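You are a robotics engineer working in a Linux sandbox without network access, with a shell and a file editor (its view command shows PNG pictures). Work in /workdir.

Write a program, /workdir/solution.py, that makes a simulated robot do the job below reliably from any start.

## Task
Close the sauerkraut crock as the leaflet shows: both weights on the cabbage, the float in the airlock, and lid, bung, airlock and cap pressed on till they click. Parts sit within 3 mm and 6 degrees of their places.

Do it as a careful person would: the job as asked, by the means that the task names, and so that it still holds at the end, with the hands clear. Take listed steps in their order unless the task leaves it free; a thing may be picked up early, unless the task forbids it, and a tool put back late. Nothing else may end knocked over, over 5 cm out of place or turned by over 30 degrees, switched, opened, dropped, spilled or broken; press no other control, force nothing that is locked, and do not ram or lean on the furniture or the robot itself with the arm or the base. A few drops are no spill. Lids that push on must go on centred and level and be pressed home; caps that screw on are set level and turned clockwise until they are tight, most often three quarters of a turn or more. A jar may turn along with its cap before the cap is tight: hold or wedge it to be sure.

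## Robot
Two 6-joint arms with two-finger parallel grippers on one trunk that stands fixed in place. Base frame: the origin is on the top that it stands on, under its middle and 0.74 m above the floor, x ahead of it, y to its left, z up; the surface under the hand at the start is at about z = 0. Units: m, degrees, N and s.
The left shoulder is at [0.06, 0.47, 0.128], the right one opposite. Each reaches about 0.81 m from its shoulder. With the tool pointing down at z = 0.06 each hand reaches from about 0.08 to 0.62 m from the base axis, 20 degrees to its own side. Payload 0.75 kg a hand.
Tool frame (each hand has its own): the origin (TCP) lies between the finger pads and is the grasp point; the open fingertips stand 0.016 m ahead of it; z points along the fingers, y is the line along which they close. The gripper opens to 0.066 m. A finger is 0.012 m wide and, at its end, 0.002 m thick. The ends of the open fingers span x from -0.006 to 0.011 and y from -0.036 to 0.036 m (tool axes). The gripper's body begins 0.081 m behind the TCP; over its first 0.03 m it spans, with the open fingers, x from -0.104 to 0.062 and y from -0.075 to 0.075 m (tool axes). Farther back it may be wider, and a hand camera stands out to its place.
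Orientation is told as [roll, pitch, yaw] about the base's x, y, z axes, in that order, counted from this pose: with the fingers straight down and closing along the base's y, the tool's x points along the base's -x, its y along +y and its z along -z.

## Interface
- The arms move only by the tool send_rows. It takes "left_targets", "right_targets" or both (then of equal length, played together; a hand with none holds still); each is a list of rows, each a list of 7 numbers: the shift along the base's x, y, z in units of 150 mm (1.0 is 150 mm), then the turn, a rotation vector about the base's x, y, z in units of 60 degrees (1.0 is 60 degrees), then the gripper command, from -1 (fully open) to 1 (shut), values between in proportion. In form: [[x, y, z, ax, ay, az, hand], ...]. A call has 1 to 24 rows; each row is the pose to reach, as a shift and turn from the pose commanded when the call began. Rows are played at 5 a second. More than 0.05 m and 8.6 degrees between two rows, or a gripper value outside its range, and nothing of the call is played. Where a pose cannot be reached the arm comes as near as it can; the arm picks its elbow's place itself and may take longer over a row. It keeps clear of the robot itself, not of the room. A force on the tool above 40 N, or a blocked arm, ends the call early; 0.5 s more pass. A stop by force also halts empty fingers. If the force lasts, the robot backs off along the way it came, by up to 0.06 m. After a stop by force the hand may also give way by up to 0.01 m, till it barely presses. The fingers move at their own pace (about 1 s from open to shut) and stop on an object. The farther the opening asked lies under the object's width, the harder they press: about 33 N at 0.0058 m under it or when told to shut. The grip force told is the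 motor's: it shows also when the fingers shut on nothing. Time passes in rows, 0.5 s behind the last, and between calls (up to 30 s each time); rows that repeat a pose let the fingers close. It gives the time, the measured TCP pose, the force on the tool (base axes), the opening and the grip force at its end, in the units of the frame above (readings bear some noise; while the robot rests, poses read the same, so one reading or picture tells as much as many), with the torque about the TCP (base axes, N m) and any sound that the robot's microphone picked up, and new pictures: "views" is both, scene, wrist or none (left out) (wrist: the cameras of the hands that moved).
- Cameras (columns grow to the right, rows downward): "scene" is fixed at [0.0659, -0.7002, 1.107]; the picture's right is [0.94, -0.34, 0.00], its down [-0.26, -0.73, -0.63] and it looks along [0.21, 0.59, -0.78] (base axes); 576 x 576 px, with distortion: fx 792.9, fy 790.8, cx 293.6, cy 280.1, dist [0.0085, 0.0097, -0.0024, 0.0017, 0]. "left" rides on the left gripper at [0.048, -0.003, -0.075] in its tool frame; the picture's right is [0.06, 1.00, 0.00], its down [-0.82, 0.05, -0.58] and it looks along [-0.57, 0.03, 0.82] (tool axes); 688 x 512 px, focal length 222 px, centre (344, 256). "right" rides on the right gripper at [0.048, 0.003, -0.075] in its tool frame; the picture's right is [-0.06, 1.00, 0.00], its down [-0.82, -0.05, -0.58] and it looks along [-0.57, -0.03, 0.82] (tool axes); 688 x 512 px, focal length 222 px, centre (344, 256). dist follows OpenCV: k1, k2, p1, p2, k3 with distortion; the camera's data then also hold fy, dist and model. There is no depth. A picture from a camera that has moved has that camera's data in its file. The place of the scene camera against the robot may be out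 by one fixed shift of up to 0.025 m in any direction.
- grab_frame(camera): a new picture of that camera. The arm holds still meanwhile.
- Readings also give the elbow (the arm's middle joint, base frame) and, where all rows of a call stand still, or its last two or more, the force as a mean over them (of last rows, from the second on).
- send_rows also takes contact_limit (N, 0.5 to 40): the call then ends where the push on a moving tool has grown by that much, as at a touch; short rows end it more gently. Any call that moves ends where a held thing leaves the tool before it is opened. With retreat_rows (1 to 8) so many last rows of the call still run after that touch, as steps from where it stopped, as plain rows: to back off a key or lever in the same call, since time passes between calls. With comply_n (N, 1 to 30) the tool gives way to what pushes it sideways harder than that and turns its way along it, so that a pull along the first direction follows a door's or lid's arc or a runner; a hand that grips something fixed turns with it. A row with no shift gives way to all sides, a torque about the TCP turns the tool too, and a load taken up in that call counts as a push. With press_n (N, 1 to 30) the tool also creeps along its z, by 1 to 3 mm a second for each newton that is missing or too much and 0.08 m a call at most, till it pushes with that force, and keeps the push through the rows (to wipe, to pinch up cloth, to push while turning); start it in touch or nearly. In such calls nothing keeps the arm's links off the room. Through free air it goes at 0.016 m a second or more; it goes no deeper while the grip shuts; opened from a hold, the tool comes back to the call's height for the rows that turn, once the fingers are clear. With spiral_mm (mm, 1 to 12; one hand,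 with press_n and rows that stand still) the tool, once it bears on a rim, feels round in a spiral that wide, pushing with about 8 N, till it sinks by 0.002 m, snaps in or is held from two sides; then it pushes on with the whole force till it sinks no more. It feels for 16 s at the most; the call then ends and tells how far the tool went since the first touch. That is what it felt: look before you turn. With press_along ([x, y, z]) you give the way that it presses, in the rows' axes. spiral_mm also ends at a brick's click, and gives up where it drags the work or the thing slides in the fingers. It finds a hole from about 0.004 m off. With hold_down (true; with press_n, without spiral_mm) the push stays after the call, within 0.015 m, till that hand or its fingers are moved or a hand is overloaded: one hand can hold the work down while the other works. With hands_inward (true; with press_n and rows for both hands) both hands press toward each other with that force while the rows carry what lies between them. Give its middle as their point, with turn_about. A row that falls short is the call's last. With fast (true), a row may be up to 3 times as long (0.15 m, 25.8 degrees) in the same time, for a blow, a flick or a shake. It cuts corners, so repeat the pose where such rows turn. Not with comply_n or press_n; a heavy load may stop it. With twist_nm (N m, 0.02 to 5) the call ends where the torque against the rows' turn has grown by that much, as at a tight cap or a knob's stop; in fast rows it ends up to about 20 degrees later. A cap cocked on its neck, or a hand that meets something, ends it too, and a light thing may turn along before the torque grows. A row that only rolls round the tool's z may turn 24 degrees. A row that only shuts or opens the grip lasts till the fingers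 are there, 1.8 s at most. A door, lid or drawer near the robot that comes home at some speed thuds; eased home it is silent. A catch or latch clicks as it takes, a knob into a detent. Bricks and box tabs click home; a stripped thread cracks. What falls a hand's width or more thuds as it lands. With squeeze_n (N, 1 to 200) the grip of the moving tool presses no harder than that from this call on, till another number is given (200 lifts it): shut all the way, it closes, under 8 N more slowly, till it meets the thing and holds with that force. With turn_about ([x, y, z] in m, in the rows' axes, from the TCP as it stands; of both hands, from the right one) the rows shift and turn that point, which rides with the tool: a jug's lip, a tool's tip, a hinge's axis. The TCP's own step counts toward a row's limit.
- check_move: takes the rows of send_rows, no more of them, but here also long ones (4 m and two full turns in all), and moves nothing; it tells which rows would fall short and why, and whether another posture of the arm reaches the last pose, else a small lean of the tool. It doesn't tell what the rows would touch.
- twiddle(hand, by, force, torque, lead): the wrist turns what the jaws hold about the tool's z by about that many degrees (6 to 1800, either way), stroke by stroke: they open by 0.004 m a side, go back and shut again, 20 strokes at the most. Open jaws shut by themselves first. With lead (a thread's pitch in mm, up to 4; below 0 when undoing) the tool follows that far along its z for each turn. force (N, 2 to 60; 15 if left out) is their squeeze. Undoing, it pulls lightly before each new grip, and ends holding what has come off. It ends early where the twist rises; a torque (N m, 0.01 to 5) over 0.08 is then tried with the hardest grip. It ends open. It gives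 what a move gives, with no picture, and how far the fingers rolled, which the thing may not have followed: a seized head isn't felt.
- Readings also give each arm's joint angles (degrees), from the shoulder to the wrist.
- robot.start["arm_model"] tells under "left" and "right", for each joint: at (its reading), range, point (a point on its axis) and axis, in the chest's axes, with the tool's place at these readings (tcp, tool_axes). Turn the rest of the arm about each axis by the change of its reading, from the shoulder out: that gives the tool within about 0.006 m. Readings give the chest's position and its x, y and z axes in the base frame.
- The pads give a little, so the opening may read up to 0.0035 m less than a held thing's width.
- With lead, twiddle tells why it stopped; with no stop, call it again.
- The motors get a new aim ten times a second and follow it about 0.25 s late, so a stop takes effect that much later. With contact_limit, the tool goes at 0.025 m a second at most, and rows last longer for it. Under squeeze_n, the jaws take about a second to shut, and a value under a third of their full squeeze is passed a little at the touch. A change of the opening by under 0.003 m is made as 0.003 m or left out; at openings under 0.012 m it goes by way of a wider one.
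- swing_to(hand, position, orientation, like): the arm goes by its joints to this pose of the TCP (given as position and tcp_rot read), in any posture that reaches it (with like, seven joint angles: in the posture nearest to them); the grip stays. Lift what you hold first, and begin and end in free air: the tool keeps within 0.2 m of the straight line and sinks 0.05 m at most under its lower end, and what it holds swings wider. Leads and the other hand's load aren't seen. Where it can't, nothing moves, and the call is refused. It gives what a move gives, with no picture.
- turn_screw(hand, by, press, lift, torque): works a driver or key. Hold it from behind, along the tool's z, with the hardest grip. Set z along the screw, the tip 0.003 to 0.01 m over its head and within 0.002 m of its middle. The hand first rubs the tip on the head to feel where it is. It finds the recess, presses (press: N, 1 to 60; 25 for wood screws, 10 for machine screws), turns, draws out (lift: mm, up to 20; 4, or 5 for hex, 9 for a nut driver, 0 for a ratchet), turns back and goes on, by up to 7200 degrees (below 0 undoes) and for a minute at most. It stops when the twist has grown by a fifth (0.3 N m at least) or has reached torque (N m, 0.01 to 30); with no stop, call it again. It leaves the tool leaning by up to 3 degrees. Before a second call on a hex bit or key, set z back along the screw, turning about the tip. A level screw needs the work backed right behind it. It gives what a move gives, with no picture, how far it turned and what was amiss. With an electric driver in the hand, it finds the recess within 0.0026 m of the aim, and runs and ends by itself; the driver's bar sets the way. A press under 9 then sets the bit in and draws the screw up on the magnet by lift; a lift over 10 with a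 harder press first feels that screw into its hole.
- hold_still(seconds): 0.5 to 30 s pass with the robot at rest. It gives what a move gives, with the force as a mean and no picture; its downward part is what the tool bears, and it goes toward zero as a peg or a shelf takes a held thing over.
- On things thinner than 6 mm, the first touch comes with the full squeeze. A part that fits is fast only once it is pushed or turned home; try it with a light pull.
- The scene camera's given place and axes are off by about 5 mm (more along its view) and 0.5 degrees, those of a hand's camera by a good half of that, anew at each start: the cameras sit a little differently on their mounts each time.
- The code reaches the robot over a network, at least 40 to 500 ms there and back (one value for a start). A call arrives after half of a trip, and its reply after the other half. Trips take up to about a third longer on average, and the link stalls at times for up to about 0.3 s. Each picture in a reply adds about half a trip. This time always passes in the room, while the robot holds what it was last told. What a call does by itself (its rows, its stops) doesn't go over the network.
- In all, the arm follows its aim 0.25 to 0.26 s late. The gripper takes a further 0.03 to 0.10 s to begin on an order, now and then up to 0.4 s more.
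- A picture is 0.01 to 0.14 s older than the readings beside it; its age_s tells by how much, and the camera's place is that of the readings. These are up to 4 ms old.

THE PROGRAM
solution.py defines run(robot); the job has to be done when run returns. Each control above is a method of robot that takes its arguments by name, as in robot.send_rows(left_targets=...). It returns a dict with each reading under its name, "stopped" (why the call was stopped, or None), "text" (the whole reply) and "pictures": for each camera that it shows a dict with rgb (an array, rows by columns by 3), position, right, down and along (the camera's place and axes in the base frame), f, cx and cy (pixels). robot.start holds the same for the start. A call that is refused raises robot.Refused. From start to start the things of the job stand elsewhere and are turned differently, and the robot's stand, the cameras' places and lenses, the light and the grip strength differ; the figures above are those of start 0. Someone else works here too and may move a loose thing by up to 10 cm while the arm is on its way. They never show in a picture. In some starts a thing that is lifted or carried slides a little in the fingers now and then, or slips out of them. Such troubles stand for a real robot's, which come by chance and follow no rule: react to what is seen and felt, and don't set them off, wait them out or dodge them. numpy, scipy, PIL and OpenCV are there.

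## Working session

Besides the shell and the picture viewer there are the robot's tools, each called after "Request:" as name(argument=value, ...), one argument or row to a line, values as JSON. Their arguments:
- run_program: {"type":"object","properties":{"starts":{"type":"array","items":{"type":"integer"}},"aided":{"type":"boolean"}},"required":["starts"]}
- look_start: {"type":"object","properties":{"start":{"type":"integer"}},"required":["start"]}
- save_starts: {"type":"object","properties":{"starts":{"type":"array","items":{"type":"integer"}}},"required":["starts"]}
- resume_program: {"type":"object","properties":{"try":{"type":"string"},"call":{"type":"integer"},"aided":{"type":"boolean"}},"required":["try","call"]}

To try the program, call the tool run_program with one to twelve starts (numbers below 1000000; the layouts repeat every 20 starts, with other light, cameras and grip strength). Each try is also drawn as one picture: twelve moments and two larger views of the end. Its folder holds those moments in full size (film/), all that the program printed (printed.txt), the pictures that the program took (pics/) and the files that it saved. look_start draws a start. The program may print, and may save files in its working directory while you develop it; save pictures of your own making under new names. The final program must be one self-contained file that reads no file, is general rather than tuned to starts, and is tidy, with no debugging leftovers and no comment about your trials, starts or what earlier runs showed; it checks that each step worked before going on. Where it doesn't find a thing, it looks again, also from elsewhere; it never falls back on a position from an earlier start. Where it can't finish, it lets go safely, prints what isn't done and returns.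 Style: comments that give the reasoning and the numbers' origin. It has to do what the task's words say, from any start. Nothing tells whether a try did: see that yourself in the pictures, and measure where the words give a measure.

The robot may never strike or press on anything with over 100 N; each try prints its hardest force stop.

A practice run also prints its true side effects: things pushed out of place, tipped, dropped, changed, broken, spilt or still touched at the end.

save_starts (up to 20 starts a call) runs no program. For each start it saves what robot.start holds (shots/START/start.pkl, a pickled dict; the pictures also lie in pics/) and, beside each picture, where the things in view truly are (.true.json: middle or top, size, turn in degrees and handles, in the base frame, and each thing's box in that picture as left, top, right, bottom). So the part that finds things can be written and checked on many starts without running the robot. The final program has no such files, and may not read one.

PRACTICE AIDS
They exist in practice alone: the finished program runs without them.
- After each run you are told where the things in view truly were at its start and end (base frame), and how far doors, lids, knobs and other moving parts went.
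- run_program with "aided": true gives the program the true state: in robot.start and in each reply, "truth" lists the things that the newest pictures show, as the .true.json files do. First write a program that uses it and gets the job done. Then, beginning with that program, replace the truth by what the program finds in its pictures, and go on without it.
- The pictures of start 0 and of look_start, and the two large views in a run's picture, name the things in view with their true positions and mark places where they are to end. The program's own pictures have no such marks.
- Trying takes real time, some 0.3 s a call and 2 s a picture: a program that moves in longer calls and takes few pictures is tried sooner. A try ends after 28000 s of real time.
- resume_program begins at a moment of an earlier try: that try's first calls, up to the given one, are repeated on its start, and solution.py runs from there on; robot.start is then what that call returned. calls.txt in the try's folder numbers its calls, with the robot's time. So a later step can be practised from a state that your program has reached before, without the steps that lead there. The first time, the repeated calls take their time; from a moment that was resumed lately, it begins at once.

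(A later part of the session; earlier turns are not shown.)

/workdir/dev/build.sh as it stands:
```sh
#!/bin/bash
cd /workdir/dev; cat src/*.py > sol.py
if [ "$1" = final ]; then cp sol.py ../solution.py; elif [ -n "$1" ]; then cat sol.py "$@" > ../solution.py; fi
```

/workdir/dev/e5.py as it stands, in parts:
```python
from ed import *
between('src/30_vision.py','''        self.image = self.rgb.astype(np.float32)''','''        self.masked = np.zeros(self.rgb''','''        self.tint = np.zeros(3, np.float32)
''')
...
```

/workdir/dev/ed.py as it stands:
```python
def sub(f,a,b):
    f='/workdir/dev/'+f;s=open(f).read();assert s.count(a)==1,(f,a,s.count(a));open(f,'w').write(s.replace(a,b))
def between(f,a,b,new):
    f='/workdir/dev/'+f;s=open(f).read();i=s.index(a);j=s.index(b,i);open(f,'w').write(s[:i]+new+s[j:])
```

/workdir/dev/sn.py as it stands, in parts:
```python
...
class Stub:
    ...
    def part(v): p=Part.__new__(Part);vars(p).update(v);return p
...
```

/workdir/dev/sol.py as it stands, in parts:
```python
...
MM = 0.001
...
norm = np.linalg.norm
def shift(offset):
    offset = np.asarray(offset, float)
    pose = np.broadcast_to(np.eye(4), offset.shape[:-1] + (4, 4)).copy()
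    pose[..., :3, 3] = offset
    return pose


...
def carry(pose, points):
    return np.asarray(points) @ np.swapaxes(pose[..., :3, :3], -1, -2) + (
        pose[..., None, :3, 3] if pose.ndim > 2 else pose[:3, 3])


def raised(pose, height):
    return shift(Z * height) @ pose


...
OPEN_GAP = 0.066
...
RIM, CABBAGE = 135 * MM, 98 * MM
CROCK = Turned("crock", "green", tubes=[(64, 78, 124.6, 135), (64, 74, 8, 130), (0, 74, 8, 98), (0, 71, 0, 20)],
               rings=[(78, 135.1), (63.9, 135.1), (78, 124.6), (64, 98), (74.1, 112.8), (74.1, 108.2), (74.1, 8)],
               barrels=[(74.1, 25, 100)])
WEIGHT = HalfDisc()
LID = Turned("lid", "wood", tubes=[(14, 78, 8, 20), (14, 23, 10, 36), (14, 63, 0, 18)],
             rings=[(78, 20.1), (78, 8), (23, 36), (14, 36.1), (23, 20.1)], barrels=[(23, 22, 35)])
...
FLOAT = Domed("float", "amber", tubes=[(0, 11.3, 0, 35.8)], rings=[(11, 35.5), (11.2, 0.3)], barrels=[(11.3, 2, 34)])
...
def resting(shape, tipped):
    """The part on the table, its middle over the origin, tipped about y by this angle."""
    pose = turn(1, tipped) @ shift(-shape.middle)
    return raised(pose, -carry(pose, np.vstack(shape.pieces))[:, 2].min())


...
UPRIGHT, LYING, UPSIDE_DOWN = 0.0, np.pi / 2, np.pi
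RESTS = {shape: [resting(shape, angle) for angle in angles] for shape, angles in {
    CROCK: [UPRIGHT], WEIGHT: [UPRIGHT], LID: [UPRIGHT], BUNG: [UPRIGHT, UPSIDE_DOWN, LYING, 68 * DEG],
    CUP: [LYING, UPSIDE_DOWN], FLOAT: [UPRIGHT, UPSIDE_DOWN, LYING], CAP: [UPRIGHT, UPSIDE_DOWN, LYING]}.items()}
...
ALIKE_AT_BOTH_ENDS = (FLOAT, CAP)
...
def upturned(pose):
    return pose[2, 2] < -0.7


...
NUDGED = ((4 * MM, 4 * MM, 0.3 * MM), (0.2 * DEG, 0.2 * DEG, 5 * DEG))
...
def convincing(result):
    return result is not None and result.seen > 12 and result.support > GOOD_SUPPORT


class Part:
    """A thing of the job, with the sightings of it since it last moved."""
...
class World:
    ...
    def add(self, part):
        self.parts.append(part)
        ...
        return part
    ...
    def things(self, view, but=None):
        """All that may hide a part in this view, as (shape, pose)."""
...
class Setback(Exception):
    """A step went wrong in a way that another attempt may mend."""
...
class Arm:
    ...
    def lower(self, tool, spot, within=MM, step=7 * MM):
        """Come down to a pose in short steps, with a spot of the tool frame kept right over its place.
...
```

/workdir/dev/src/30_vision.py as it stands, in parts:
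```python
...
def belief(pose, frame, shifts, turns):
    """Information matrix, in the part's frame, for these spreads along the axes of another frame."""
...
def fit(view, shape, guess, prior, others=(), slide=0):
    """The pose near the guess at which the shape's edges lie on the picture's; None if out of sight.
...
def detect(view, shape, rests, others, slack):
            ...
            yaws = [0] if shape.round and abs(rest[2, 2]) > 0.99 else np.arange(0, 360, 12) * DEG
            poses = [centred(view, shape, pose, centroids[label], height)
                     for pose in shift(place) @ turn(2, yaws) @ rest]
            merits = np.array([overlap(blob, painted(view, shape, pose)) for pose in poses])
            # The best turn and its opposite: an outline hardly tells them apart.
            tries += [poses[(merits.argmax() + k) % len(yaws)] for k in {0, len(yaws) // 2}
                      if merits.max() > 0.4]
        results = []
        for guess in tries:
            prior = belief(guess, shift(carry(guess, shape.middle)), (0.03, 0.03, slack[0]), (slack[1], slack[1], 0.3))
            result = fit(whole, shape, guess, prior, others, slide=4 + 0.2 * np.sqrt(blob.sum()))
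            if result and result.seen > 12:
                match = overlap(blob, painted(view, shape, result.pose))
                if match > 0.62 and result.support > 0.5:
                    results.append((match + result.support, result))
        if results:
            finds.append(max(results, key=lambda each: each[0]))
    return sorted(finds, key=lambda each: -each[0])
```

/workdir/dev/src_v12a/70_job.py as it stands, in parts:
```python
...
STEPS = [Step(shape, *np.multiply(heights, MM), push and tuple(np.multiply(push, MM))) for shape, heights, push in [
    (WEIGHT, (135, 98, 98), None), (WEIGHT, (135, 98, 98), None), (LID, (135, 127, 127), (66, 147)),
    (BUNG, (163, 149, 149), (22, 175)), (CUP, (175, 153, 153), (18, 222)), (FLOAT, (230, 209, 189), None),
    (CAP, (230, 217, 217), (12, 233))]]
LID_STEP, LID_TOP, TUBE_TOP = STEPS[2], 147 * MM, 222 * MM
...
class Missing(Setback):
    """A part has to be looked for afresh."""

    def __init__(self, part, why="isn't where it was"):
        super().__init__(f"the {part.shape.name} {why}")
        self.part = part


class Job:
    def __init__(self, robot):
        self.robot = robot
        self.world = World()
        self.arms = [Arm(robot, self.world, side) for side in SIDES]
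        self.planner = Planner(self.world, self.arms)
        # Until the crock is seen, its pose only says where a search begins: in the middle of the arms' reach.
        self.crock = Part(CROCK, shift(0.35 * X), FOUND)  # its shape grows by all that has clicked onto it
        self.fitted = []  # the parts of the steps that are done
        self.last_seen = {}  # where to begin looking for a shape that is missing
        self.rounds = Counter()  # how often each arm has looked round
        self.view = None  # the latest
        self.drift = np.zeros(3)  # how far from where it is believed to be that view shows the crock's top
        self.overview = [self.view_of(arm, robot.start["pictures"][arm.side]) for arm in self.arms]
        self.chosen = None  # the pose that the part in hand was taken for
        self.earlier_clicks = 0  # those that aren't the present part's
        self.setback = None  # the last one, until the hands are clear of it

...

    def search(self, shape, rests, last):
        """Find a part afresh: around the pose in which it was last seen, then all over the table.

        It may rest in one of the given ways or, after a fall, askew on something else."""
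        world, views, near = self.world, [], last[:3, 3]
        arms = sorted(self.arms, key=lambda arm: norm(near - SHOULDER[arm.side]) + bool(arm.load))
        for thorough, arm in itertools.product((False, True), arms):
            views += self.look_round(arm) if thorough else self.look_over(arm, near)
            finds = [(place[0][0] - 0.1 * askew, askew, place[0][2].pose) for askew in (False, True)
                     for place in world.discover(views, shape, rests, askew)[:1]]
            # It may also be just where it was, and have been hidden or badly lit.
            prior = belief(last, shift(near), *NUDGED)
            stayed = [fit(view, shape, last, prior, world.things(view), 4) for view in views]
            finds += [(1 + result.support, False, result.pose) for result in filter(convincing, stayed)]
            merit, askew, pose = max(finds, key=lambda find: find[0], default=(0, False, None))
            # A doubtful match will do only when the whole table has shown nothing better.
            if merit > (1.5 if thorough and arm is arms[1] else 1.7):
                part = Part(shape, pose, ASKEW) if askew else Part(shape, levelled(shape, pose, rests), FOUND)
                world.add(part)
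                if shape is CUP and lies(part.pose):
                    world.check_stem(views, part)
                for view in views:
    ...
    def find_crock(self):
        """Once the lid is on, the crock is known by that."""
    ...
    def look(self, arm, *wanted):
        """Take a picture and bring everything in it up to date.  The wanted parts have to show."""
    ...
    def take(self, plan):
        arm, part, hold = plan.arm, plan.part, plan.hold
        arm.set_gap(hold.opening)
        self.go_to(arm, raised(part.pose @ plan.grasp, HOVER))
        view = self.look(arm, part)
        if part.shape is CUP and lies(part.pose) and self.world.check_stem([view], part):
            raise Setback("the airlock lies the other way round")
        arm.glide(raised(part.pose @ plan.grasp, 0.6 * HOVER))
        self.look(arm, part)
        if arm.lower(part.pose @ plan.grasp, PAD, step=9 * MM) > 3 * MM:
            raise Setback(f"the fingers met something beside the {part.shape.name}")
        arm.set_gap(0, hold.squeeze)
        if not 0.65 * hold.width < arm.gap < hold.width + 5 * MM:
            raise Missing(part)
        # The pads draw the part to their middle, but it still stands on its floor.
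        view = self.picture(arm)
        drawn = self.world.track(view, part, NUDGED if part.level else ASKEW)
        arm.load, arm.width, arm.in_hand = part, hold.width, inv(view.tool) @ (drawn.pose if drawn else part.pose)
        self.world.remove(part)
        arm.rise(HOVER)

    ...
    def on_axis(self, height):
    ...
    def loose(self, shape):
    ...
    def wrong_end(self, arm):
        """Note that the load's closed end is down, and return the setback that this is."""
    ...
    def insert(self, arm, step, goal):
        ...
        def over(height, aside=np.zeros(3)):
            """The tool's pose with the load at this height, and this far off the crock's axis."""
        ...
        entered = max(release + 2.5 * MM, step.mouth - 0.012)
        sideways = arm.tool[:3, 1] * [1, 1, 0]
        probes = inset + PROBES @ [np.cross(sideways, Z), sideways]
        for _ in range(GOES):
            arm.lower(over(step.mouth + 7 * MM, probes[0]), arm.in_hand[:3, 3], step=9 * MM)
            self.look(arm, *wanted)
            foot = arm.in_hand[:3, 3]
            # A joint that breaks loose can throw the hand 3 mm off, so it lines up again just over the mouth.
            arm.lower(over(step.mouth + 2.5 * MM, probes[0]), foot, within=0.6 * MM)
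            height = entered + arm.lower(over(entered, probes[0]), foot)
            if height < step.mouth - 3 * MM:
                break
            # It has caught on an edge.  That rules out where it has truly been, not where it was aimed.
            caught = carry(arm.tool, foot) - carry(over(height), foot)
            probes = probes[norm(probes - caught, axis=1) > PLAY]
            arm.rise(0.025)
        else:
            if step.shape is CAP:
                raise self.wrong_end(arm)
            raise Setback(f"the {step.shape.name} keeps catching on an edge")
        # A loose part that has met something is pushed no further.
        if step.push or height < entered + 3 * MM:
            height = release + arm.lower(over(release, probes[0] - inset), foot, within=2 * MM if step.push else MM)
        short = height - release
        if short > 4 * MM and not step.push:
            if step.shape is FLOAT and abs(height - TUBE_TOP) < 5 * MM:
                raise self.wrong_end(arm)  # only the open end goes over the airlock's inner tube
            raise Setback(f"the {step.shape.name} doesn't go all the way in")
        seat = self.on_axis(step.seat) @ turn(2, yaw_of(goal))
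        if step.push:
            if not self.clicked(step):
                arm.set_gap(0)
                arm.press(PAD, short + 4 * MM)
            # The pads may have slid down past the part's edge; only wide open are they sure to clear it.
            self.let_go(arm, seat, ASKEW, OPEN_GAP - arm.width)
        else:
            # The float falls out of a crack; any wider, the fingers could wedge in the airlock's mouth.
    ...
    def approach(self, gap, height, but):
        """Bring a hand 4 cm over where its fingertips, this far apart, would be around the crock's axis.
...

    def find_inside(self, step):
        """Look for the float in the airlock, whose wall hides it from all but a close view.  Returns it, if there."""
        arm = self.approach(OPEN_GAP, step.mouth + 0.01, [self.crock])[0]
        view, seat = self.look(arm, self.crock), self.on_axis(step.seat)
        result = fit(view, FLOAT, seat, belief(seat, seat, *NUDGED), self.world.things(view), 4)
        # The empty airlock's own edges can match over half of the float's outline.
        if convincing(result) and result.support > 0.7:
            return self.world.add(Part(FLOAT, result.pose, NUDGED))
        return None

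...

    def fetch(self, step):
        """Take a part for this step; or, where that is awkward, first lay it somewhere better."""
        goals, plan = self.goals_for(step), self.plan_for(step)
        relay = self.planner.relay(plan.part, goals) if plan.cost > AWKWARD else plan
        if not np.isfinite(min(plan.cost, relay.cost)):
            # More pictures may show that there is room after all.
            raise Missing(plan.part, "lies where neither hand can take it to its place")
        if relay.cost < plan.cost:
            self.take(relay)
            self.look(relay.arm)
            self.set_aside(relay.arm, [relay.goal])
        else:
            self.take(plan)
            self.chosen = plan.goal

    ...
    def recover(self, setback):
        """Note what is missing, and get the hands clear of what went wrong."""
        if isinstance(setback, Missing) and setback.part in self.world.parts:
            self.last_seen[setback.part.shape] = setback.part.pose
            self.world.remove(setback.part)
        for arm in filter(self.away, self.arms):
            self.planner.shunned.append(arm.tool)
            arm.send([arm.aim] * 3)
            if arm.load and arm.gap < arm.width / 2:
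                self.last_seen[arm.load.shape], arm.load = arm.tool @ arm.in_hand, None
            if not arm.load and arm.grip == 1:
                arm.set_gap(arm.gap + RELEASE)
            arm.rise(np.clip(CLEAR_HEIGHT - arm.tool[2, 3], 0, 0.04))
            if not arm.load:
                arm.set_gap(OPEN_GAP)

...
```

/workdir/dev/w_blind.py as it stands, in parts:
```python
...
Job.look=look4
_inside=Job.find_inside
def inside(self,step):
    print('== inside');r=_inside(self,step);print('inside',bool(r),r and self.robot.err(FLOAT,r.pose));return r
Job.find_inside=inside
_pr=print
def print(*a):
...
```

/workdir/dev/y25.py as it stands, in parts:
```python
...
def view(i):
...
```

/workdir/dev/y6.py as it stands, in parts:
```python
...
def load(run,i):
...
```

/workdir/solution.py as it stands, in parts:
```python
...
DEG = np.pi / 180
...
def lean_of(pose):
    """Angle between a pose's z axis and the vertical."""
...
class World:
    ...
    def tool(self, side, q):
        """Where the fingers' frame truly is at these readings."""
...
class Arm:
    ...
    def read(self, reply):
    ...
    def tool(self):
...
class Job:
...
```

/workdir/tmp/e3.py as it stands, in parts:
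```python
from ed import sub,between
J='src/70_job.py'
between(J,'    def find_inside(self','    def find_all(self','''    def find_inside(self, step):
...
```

```bash
cd /workdir/dev; PYTHONPATH=. python - <<'E'
from ed import *
f='src/30_vision.py'
sub(f,'''        for guess in tries:
            prior = belief(guess, shift(carry(guess, shape.middle)), (0.03, 0.03, slack[0]), (slack[1], slack[1], 0.3))
            result = fit(whole, shape, guess, prior, others, slide=4 + 0.2 * np.sqrt(blob.sum()))
''','''        for guess in tries:
            middle = carry(guess, shape.middle)
            prior = belief(guess, shift(middle), (0.03, 0.03, slack[0]), (slack[1], slack[1], 0.3))
            # Up at the crock, its bright rim would draw a fit that may slide far.
            slide = 4 + 0.2 * np.sqrt(blob.sum()) * (middle[2] < CABBAGE)
            result = fit(whole, shape, guess, prior, others, slide)
''')
E
./build.sh >/dev/null; python y25.py 062_start636 133,135,138,140,144,146,160,162,164,166 2>&1| grep -v "rest 2"; grep -n "look_over\|grab_frame" /workdir/runs/062_start636/calls.txt | sed -n 1,60p | cut -c1-60 | tr '\n' ';'
```

```text
[('crock', array([311., -77.,  68.])), ('lid', array([ 184., -307.,   19.])), ('cap', array([ 423., -282.,    8.])), ('bung', array([493., 120.,  13.])), ('float', array([222., 119.,  18.])), ('airlock', array([ 588., -196.,   18.])), ('weight', array([287., -86., 106.]))]
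133 rest 1 askew 0 1.91 sup 0.92 seen 39 [ 0.66  0.53 -1.83] 1
133 rest 1 askew 1 1.9 sup 0.92 seen 37 [ 1.06 -2.21  0.17] 2
135 rest 1 askew 0 1.52 sup 0.59 seen 39 [ 4.29 -7.05 -0.91] 0
138 rest 1 askew 0 1.26 sup 0.5 seen 29 [-2.39  0.3   2.48] 0
138 rest 1 askew 1 1.39 sup 0.6 seen 55 [-18.31  16.04  24.85] 8
138 rest 3 askew 0 1.28 sup 0.54 seen 46 [-32.04  10.31  38.45] 0
138 rest 3 askew 1 1.33 sup 0.58 seen 34 [-32.19   9.11  36.95] 6
140 rest 1 askew 0 1.47 sup 0.68 seen 29 [ 12.58 -15.78  -0.71] 0
140 rest 1 askew 1 1.67 sup 0.81 seen 34 [ 5.1  -4.72 11.19] 12
140 rest 3 askew 0 1.26 sup 0.58 seen 47 [-12.84  11.67  38.3 ] 0
140 rest 3 askew 1 1.31 sup 0.6 seen 41 [-16.54   9.62  41.79] 3
144 rest 1 askew 0 1.97 sup 1.0 seen 46 [ 1.56  0.94 -4.28] 0
144 rest 1 askew 1 1.87 sup 0.9 seen 67 [ 1.09  0.24 -0.98] 3
146 rest 1 askew 0 1.55 sup 0.57 seen 53 [ 2.58 -5.34 -1.23] 1
146 rest 1 askew 1 1.88 sup 0.91 seen 58 [ 1.57 -0.   -1.58] 3
Traceback (most recent call last):
  File "/workdir/dev/y25.py", line 15, in <module>
    v=view(i);T=L[i][2]['truth']
  File "/workdir/dev/y25.py", line 7, in view
    (side,p),=L[i][2]['pictures'].items();p=dict(p);p['rgb']=cv2.imdecode(p['rgb'],1)[...,::-1];st=ST[i,side]
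    ^^^^^^^^^
ValueError: not enough values to unpack (expected 1, got 0)
4:4 14.1 s grab_frame;7:7 21.5 s grab_frame;10:10 31.2 s grab_frame;12:12 36.5 s grab_frame;15:15 48.2 s grab_frame;17:17 51.6 s grab_frame;19:19 56.6 s grab_frame;22:22 64.1 s grab_frame;25:25 73.7 s grab_frame;27:27 79.0 s grab_frame;30:30 90.6 s grab_frame;32:32 94.0 s grab_frame;35:35 118.0 s grab_frame;37:37 120.5 s grab_frame;44:44 131.4 s grab_frame;46:46 134.9 s grab_frame;49:49 145.0 s grab_frame;55:55 153.7 s grab_frame;79:79 192.8 s grab_frame;83:83 206.2 s grab_frame;85:85 208.6 s grab_frame;92:92 219.0 s grab_frame;94:94 222.5 s grab_frame;98:98 236.6 s grab_frame;103:103 243.7 s grab_frame;133:133 299.6 s grab_frame;135:135 305.9 s grab_frame;138:138 316.7 s grab_frame;140:140 322.8 s grab_frame;144:144 337.3 s grab_frame;146:146 340.2 s grab_frame;159:159 363.3 s grab_frame;161:161 369.4 s grab_frame;164:164 379.6 s grab_frame;166:166 385.7 s grab_frame;171:171 403.9 s grab_frame;173:173 406.8 s grab_frame;185:185 434.6 s grab_frame;187:187 440.7 s grab_frame;190:190 450.9 s grab_frame;192:192 456.9 s grab_frame;196:196 471.2 s grab_frame;198:198 473.9 s grab_frame;211:211 497.7 s grab_frame;213:213 504.1 s grab_frame;216:216 514.1 s grab_frame;218:218 520.2 s grab_frame;222:222 534.6 s grab_frame;224:224 537.4 s grab_frame;229:229 547.1 s grab_frame;231:231 553.2 s grab_frame;234:234 563.4 s grab_frame;236:236 569.4 s grab_frame;239:239 580.2 s grab_frame;242:242 587.7 s grab_frame;245:245 597.4 s grab_frame;247:247 602.8 s grab_frame;250:250 614.4 s grab_frame;252:252 617.7 s grab_frame;256:256 637.1 s grab_frame;
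```

```bash
cd /workdir/dev; PYTHONPATH=. python - <<'E'
from ed import *
f='src/30_vision.py'
sub(f,'''            middle = carry(guess, shape.middle)
            prior = belief(guess, shift(middle), (0.03, 0.03, slack[0]), (slack[1], slack[1], 0.3))
            # Up at the crock, its bright rim would draw a fit that may slide far.
            slide = 4 + 0.2 * np.sqrt(blob.sum()) * (middle[2] < CABBAGE)
            result = fit(whole, shape, guess, prior, others, slide)
''','''            prior = belief(guess, shift(carry(guess, shape.middle)), (0.03, 0.03, slack[0]), (slack[1], slack[1], 0.3))
            result = fit(whole, shape, guess, prior, others, slide=4 + 0.2 * np.sqrt(blob.sum()))
''')
f='src/70_job.py'
sub(f,'''    """A part has to be looked for afresh."""

    def __init__(self, part, why="isn't where it was"):
        super().__init__(f"the {part.shape.name} {why}")
        self.part = part
''','''    """A part has to be looked for afresh.  It is gone if the fingers have felt that it isn't there."""

    def __init__(self, part, why="doesn't show where it was", gone=False):
        super().__init__(f"the {part.shape.name} {why}")
        self.part, self.gone = part, gone
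''')
sub(f,'''        self.last_seen = {}  # where to begin looking for a shape that is missing
''','''        self.last_seen = {}  # for a shape that is missing: its last pose, and whether it is surely gone from there
''')
sub(f,'''    def search(self, shape, rests, last):
        """Find a part afresh: around the pose in which it was last seen, then all over the table.

        It may rest in one of the given ways or, after a fall, askew on something else."""
        world, views, near = self.world, [], last[:3, 3]
''','''    def search(self, shape, rests, last, gone=False, views=()):
        """Find a part afresh: in these views and around the pose in which it was last seen, then all over the table.

        It may rest in one of the given ways or, after a fall, askew on something else."""
        world, views, near = self.world, list(views), last[:3, 3]
''')
sub(f,'''            stayed = [fit(view, shape, last, prior, world.things(view), 4) for view in views]
''','''            stayed = [fit(view, shape, last, prior, world.things(view), 4) for view in views if not gone]
''')
sub(f,'''        if not 0.65 * hold.width < arm.gap < hold.width + 5 * MM:
            raise Missing(part)
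''','''        if not 0.65 * hold.width < arm.gap < hold.width + 5 * MM:
            raise Missing(part, "isn't between the fingers as expected", gone=arm.gap < 2 * MM)
''')
sub(f,'''            arm.lower(over(step.mouth + 2.5 * MM, probes[0]), foot, within=0.6 * MM)
''','''            arm.lower(over(step.mouth + 2.5 * MM, probes[0]), foot, within=0.6 * MM + norm(inset) / 2)
''')
sub(f,'''        if short > 4 * MM and not step.push:
            if step.shape is FLOAT and abs(height - TUBE_TOP) < 5 * MM:
                raise self.wrong_end(arm)  # only the open end goes over the airlock's inner tube
            raise Setback(f"the {step.shape.name} doesn't go all the way in")
''','''        if step.shape is FLOAT and short > 4 * MM and abs(height - TUBE_TOP) < 5 * MM:
            raise self.wrong_end(arm)  # only the open end goes over the airlock's inner tube
        # A weight that has slid in the fingers seems a little short; on top of the other it would be 15 mm short.
        if short > 9 * MM and not step.push:
            raise Setback(f"the {step.shape.name} doesn't go all the way in")
''')
between(f,'''    def find_inside(self, step):''','''    def fetch(self, step):''','''    def find_float(self, view, step):
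        """Whether a close view shows the float in its place in the airlock; if so, it is known again."""
        seat = self.on_axis(step.seat)
        result = fit(view, FLOAT, seat, belief(seat, seat, *NUDGED), self.world.things(view), 4)
        # The empty airlock's own edges can match over half of the float's outline.
        return convincing(result) and result.support > 0.7 and self.world.add(Part(FLOAT, result.pose, NUDGED))

    def find_all(self, step):
        """Make sure that the crock and the parts for this step are known."""
        if self.crock not in self.world.parts:
            self.find_crock()
        held = sum(bool(arm.load) for arm in self.arms)
        while len(self.loose(step.shape)) + held < STEPS[len(self.fitted):].count(step):
            last, gone = self.last_seen.get(step.shape, (self.on_axis(step.seat), True))
            views = []
            if not step.push and not held and norm((last - self.crock.pose)[:2, 3]) < CROCK.radius:
                # It may have dropped right in, where the walls hide it from all but a close view.
                views = [self.look(self.approach(OPEN_GAP, step.mouth + 0.02, [self.crock])[0], self.crock)]
                if step.shape is FLOAT and self.find_float(views[0], step):
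                    break
            floor = step.seat if step.shape in (WEIGHT, LID) else LID_TOP
            rests = [raised(rest, height) for height in (0, floor) for rest in RESTS[step.shape]
                     if not (upturned(rest) and step.shape in ALIKE_AT_BOTH_ENDS)]
            rests += [raised(resting(step.shape, UPRIGHT), height) for height in (step.seat, step.mouth)]
            self.search(step.shape, rests, last, gone, views)

''')
sub(f,'''            self.last_seen[setback.part.shape] = setback.part.pose
''','''            self.last_seen[setback.part.shape] = setback.part.pose, setback.gone
''')
sub(f,'''                self.last_seen[arm.load.shape], arm.load = arm.tool @ arm.in_hand, None
''','''                self.last_seen[arm.load.shape], arm.load = (arm.tool @ arm.in_hand, True), None
''')
E
grep -n "find_float" -B3 -A28 src/70_job.py | sed -n 1,45p; grep -n "class Hold\|Hold(" -A3 src/60_plan.py | head -40; cat ed.py
```

```text
466-        self.crock.restart(levelled(self.crock.shape, self.crock.pose, [np.eye(4)]), NUDGED)
467-        return self.world.add(self.crock)
468-
469:    def find_float(self, view, step):
470-        """Whether a close view shows the float in its place in the airlock; if so, it is known again."""
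471-        seat = self.on_axis(step.seat)
472-        result = fit(view, FLOAT, seat, belief(seat, seat, *NUDGED), self.world.things(view), 4)
473-        # The empty airlock's own edges can match over half of the float's outline.
474-        return convincing(result) and result.support > 0.7 and self.world.add(Part(FLOAT, result.pose, NUDGED))
475-
476-    def find_all(self, step):
477-        """Make sure that the crock and the parts for this step are known."""
478-        if self.crock not in self.world.parts:
479-            self.find_crock()
480-        held = sum(bool(arm.load) for arm in self.arms)
481-        while len(self.loose(step.shape)) + held < STEPS[len(self.fitted):].count(step):
482-            last, gone = self.last_seen.get(step.shape, (self.on_axis(step.seat), True))
483-            views = []
484-            if not step.push and not held and norm((last - self.crock.pose)[:2, 3]) < CROCK.radius:
485-                # It may have dropped right in, where the walls hide it from all but a close view.
486-                views = [self.look(self.approach(OPEN_GAP, step.mouth + 0.02, [self.crock])[0], self.crock)]
487:                if step.shape is FLOAT and self.find_float(views[0], step):
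488-                    break
489-            floor = step.seat if step.shape in (WEIGHT, LID) else LID_TOP
490-            rests = [raised(rest, height) for height in (0, floor) for rest in RESTS[step.shape]
491-                     if not (upturned(rest) and step.shape in ALIKE_AT_BOTH_ENDS)]
492-            rests += [raised(resting(step.shape, UPRIGHT), height) for height in (step.seat, step.mouth)]
493-            self.search(step.shape, rests, last, gone, views)
494-
495-    def fetch(self, step):
496-        """Take a part for this step; or, where that is awkward, first lay it somewhere better."""
497-        goals, plan = self.goals_for(step), self.plan_for(step)
498-        relay = self.planner.relay(plan.part, goals) if plan.cost > AWKWARD else plan
499-        if not np.isfinite(min(plan.cost, relay.cost)):
500-            # More pictures may show that there is room after all.
501-            raise Missing(plan.part, "lies where neither hand can take it to its place")
502-        if relay.cost < plan.cost:
503-            self.take(relay)
504-            self.look(relay.arm)
505-            self.set_aside(relay.arm, [relay.goal])
506-        else:
507-            self.take(plan)
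508-            self.chosen = plan.goal
509-
510-    def attempt(self, step, tries):
43:HOLDS = {shape: Hold(width * MM, opening * MM, squeeze, across(shape, lowest * MM))
44-         for shape, width, opening, squeeze, lowest in [
45-             (WEIGHT, 12, 27, FULL_SQUEEZE, 17.5), (LID, 46, 66, FULL_SQUEEZE, 22.5), (BUNG, 36, 60, 9, 18),
46-             (CUP, 37, 54, 14, 46), (FLOAT, 23, 50, 12, 26), (CAP, 44, 66, 14, 3)]}
--
49:BY_ENDS = Hold(55 * MM, OPEN_GAP, 14,
50-               shift(BARREL) @ turn(0, [np.pi / 2, -np.pi / 2]) @ shift(-PAD - Z * (7 * MM + PAD_AHEAD)))
51-
52-
def sub(f,a,b):
    f='/workdir/dev/'+f;s=open(f).read();assert s.count(a)==1,(f,a,s.count(a));open(f,'w').write(s.replace(a,b))
def between(f,a,b,new):
    f='/workdir/dev/'+f;s=open(f).read();i=s.index(a);j=s.index(b,i);open(f,'w').write(s[:i]+new+s[j:])
```

```bash
cd /workdir/dev; cat > w_wdrop.py <<'E'

# ---- practice only: let a weight go over the crock, and end after the weights
del STEPS[2:]
_rng=np.random.default_rng(int(time.time()*1e3)%2**31);WD={'n':Counter(),'job':None,'left':None}
_ins2=Job.insert
def ins2(self,arm,step,goal):
    WD['job']=self;k=len(self.fitted)
    WD['left']=None if WD['n'][k] else int(_rng.integers(0,13))
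    try: return _ins2(self,arm,step,goal)
    finally: WD['left']=None
Job.insert=ins2
_send2=Arm.send
def send2(self,aims,**o):
    if not self.load or WD['left'] is None or sys._getframe(1).f_code.co_name not in('follow','send'): return _send2(self,aims,**o)
    if WD['left']>3 or (WD['left'] and len(aims)==3): WD['left']-=1;return _send2(self,aims,**o)
    k=max(1,len(aims)-[0,5,7,9][WD['left']]) if len(aims)>3 else 3
    WD['left']=None;WD['n'][len(WD['job'].fitted)]+=1;sh=self.load.shape
    _send2(self,aims[:k],**o)
    self.grip=1-2*(self.width+.008)/OPEN_GAP;_send2(self,[self.aim]*5);self.grip=1.;_send2(self,[self.aim]*6)
    print('DROP',len(WD['job'].fitted),'at',np.round((self.tool@self.in_hand-WD['job'].crock.pose)[:3,3]*1e3),'tilt',round(lean_of(self.tool@self.in_hand)/DEG))
    return 'the held thing left the tool'
Arm.send=send2
E
sed -i 's/^_inside=Job.find_inside/_inside=Job.find_float/; s/^def inside(self,step):/def inside(self,view,step):/; s/r=_inside(self,step)/r=_inside(self,view,step)/; s/^Job.find_inside=inside/Job.find_float=inside/; s/isn.t where it was/show where it was/' w_blind.py; ./build.sh w_log.py w_wdrop.py; python -c "import ast;ast.parse(open('/workdir/solution.py').read())"
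```

```text
(no output)
```

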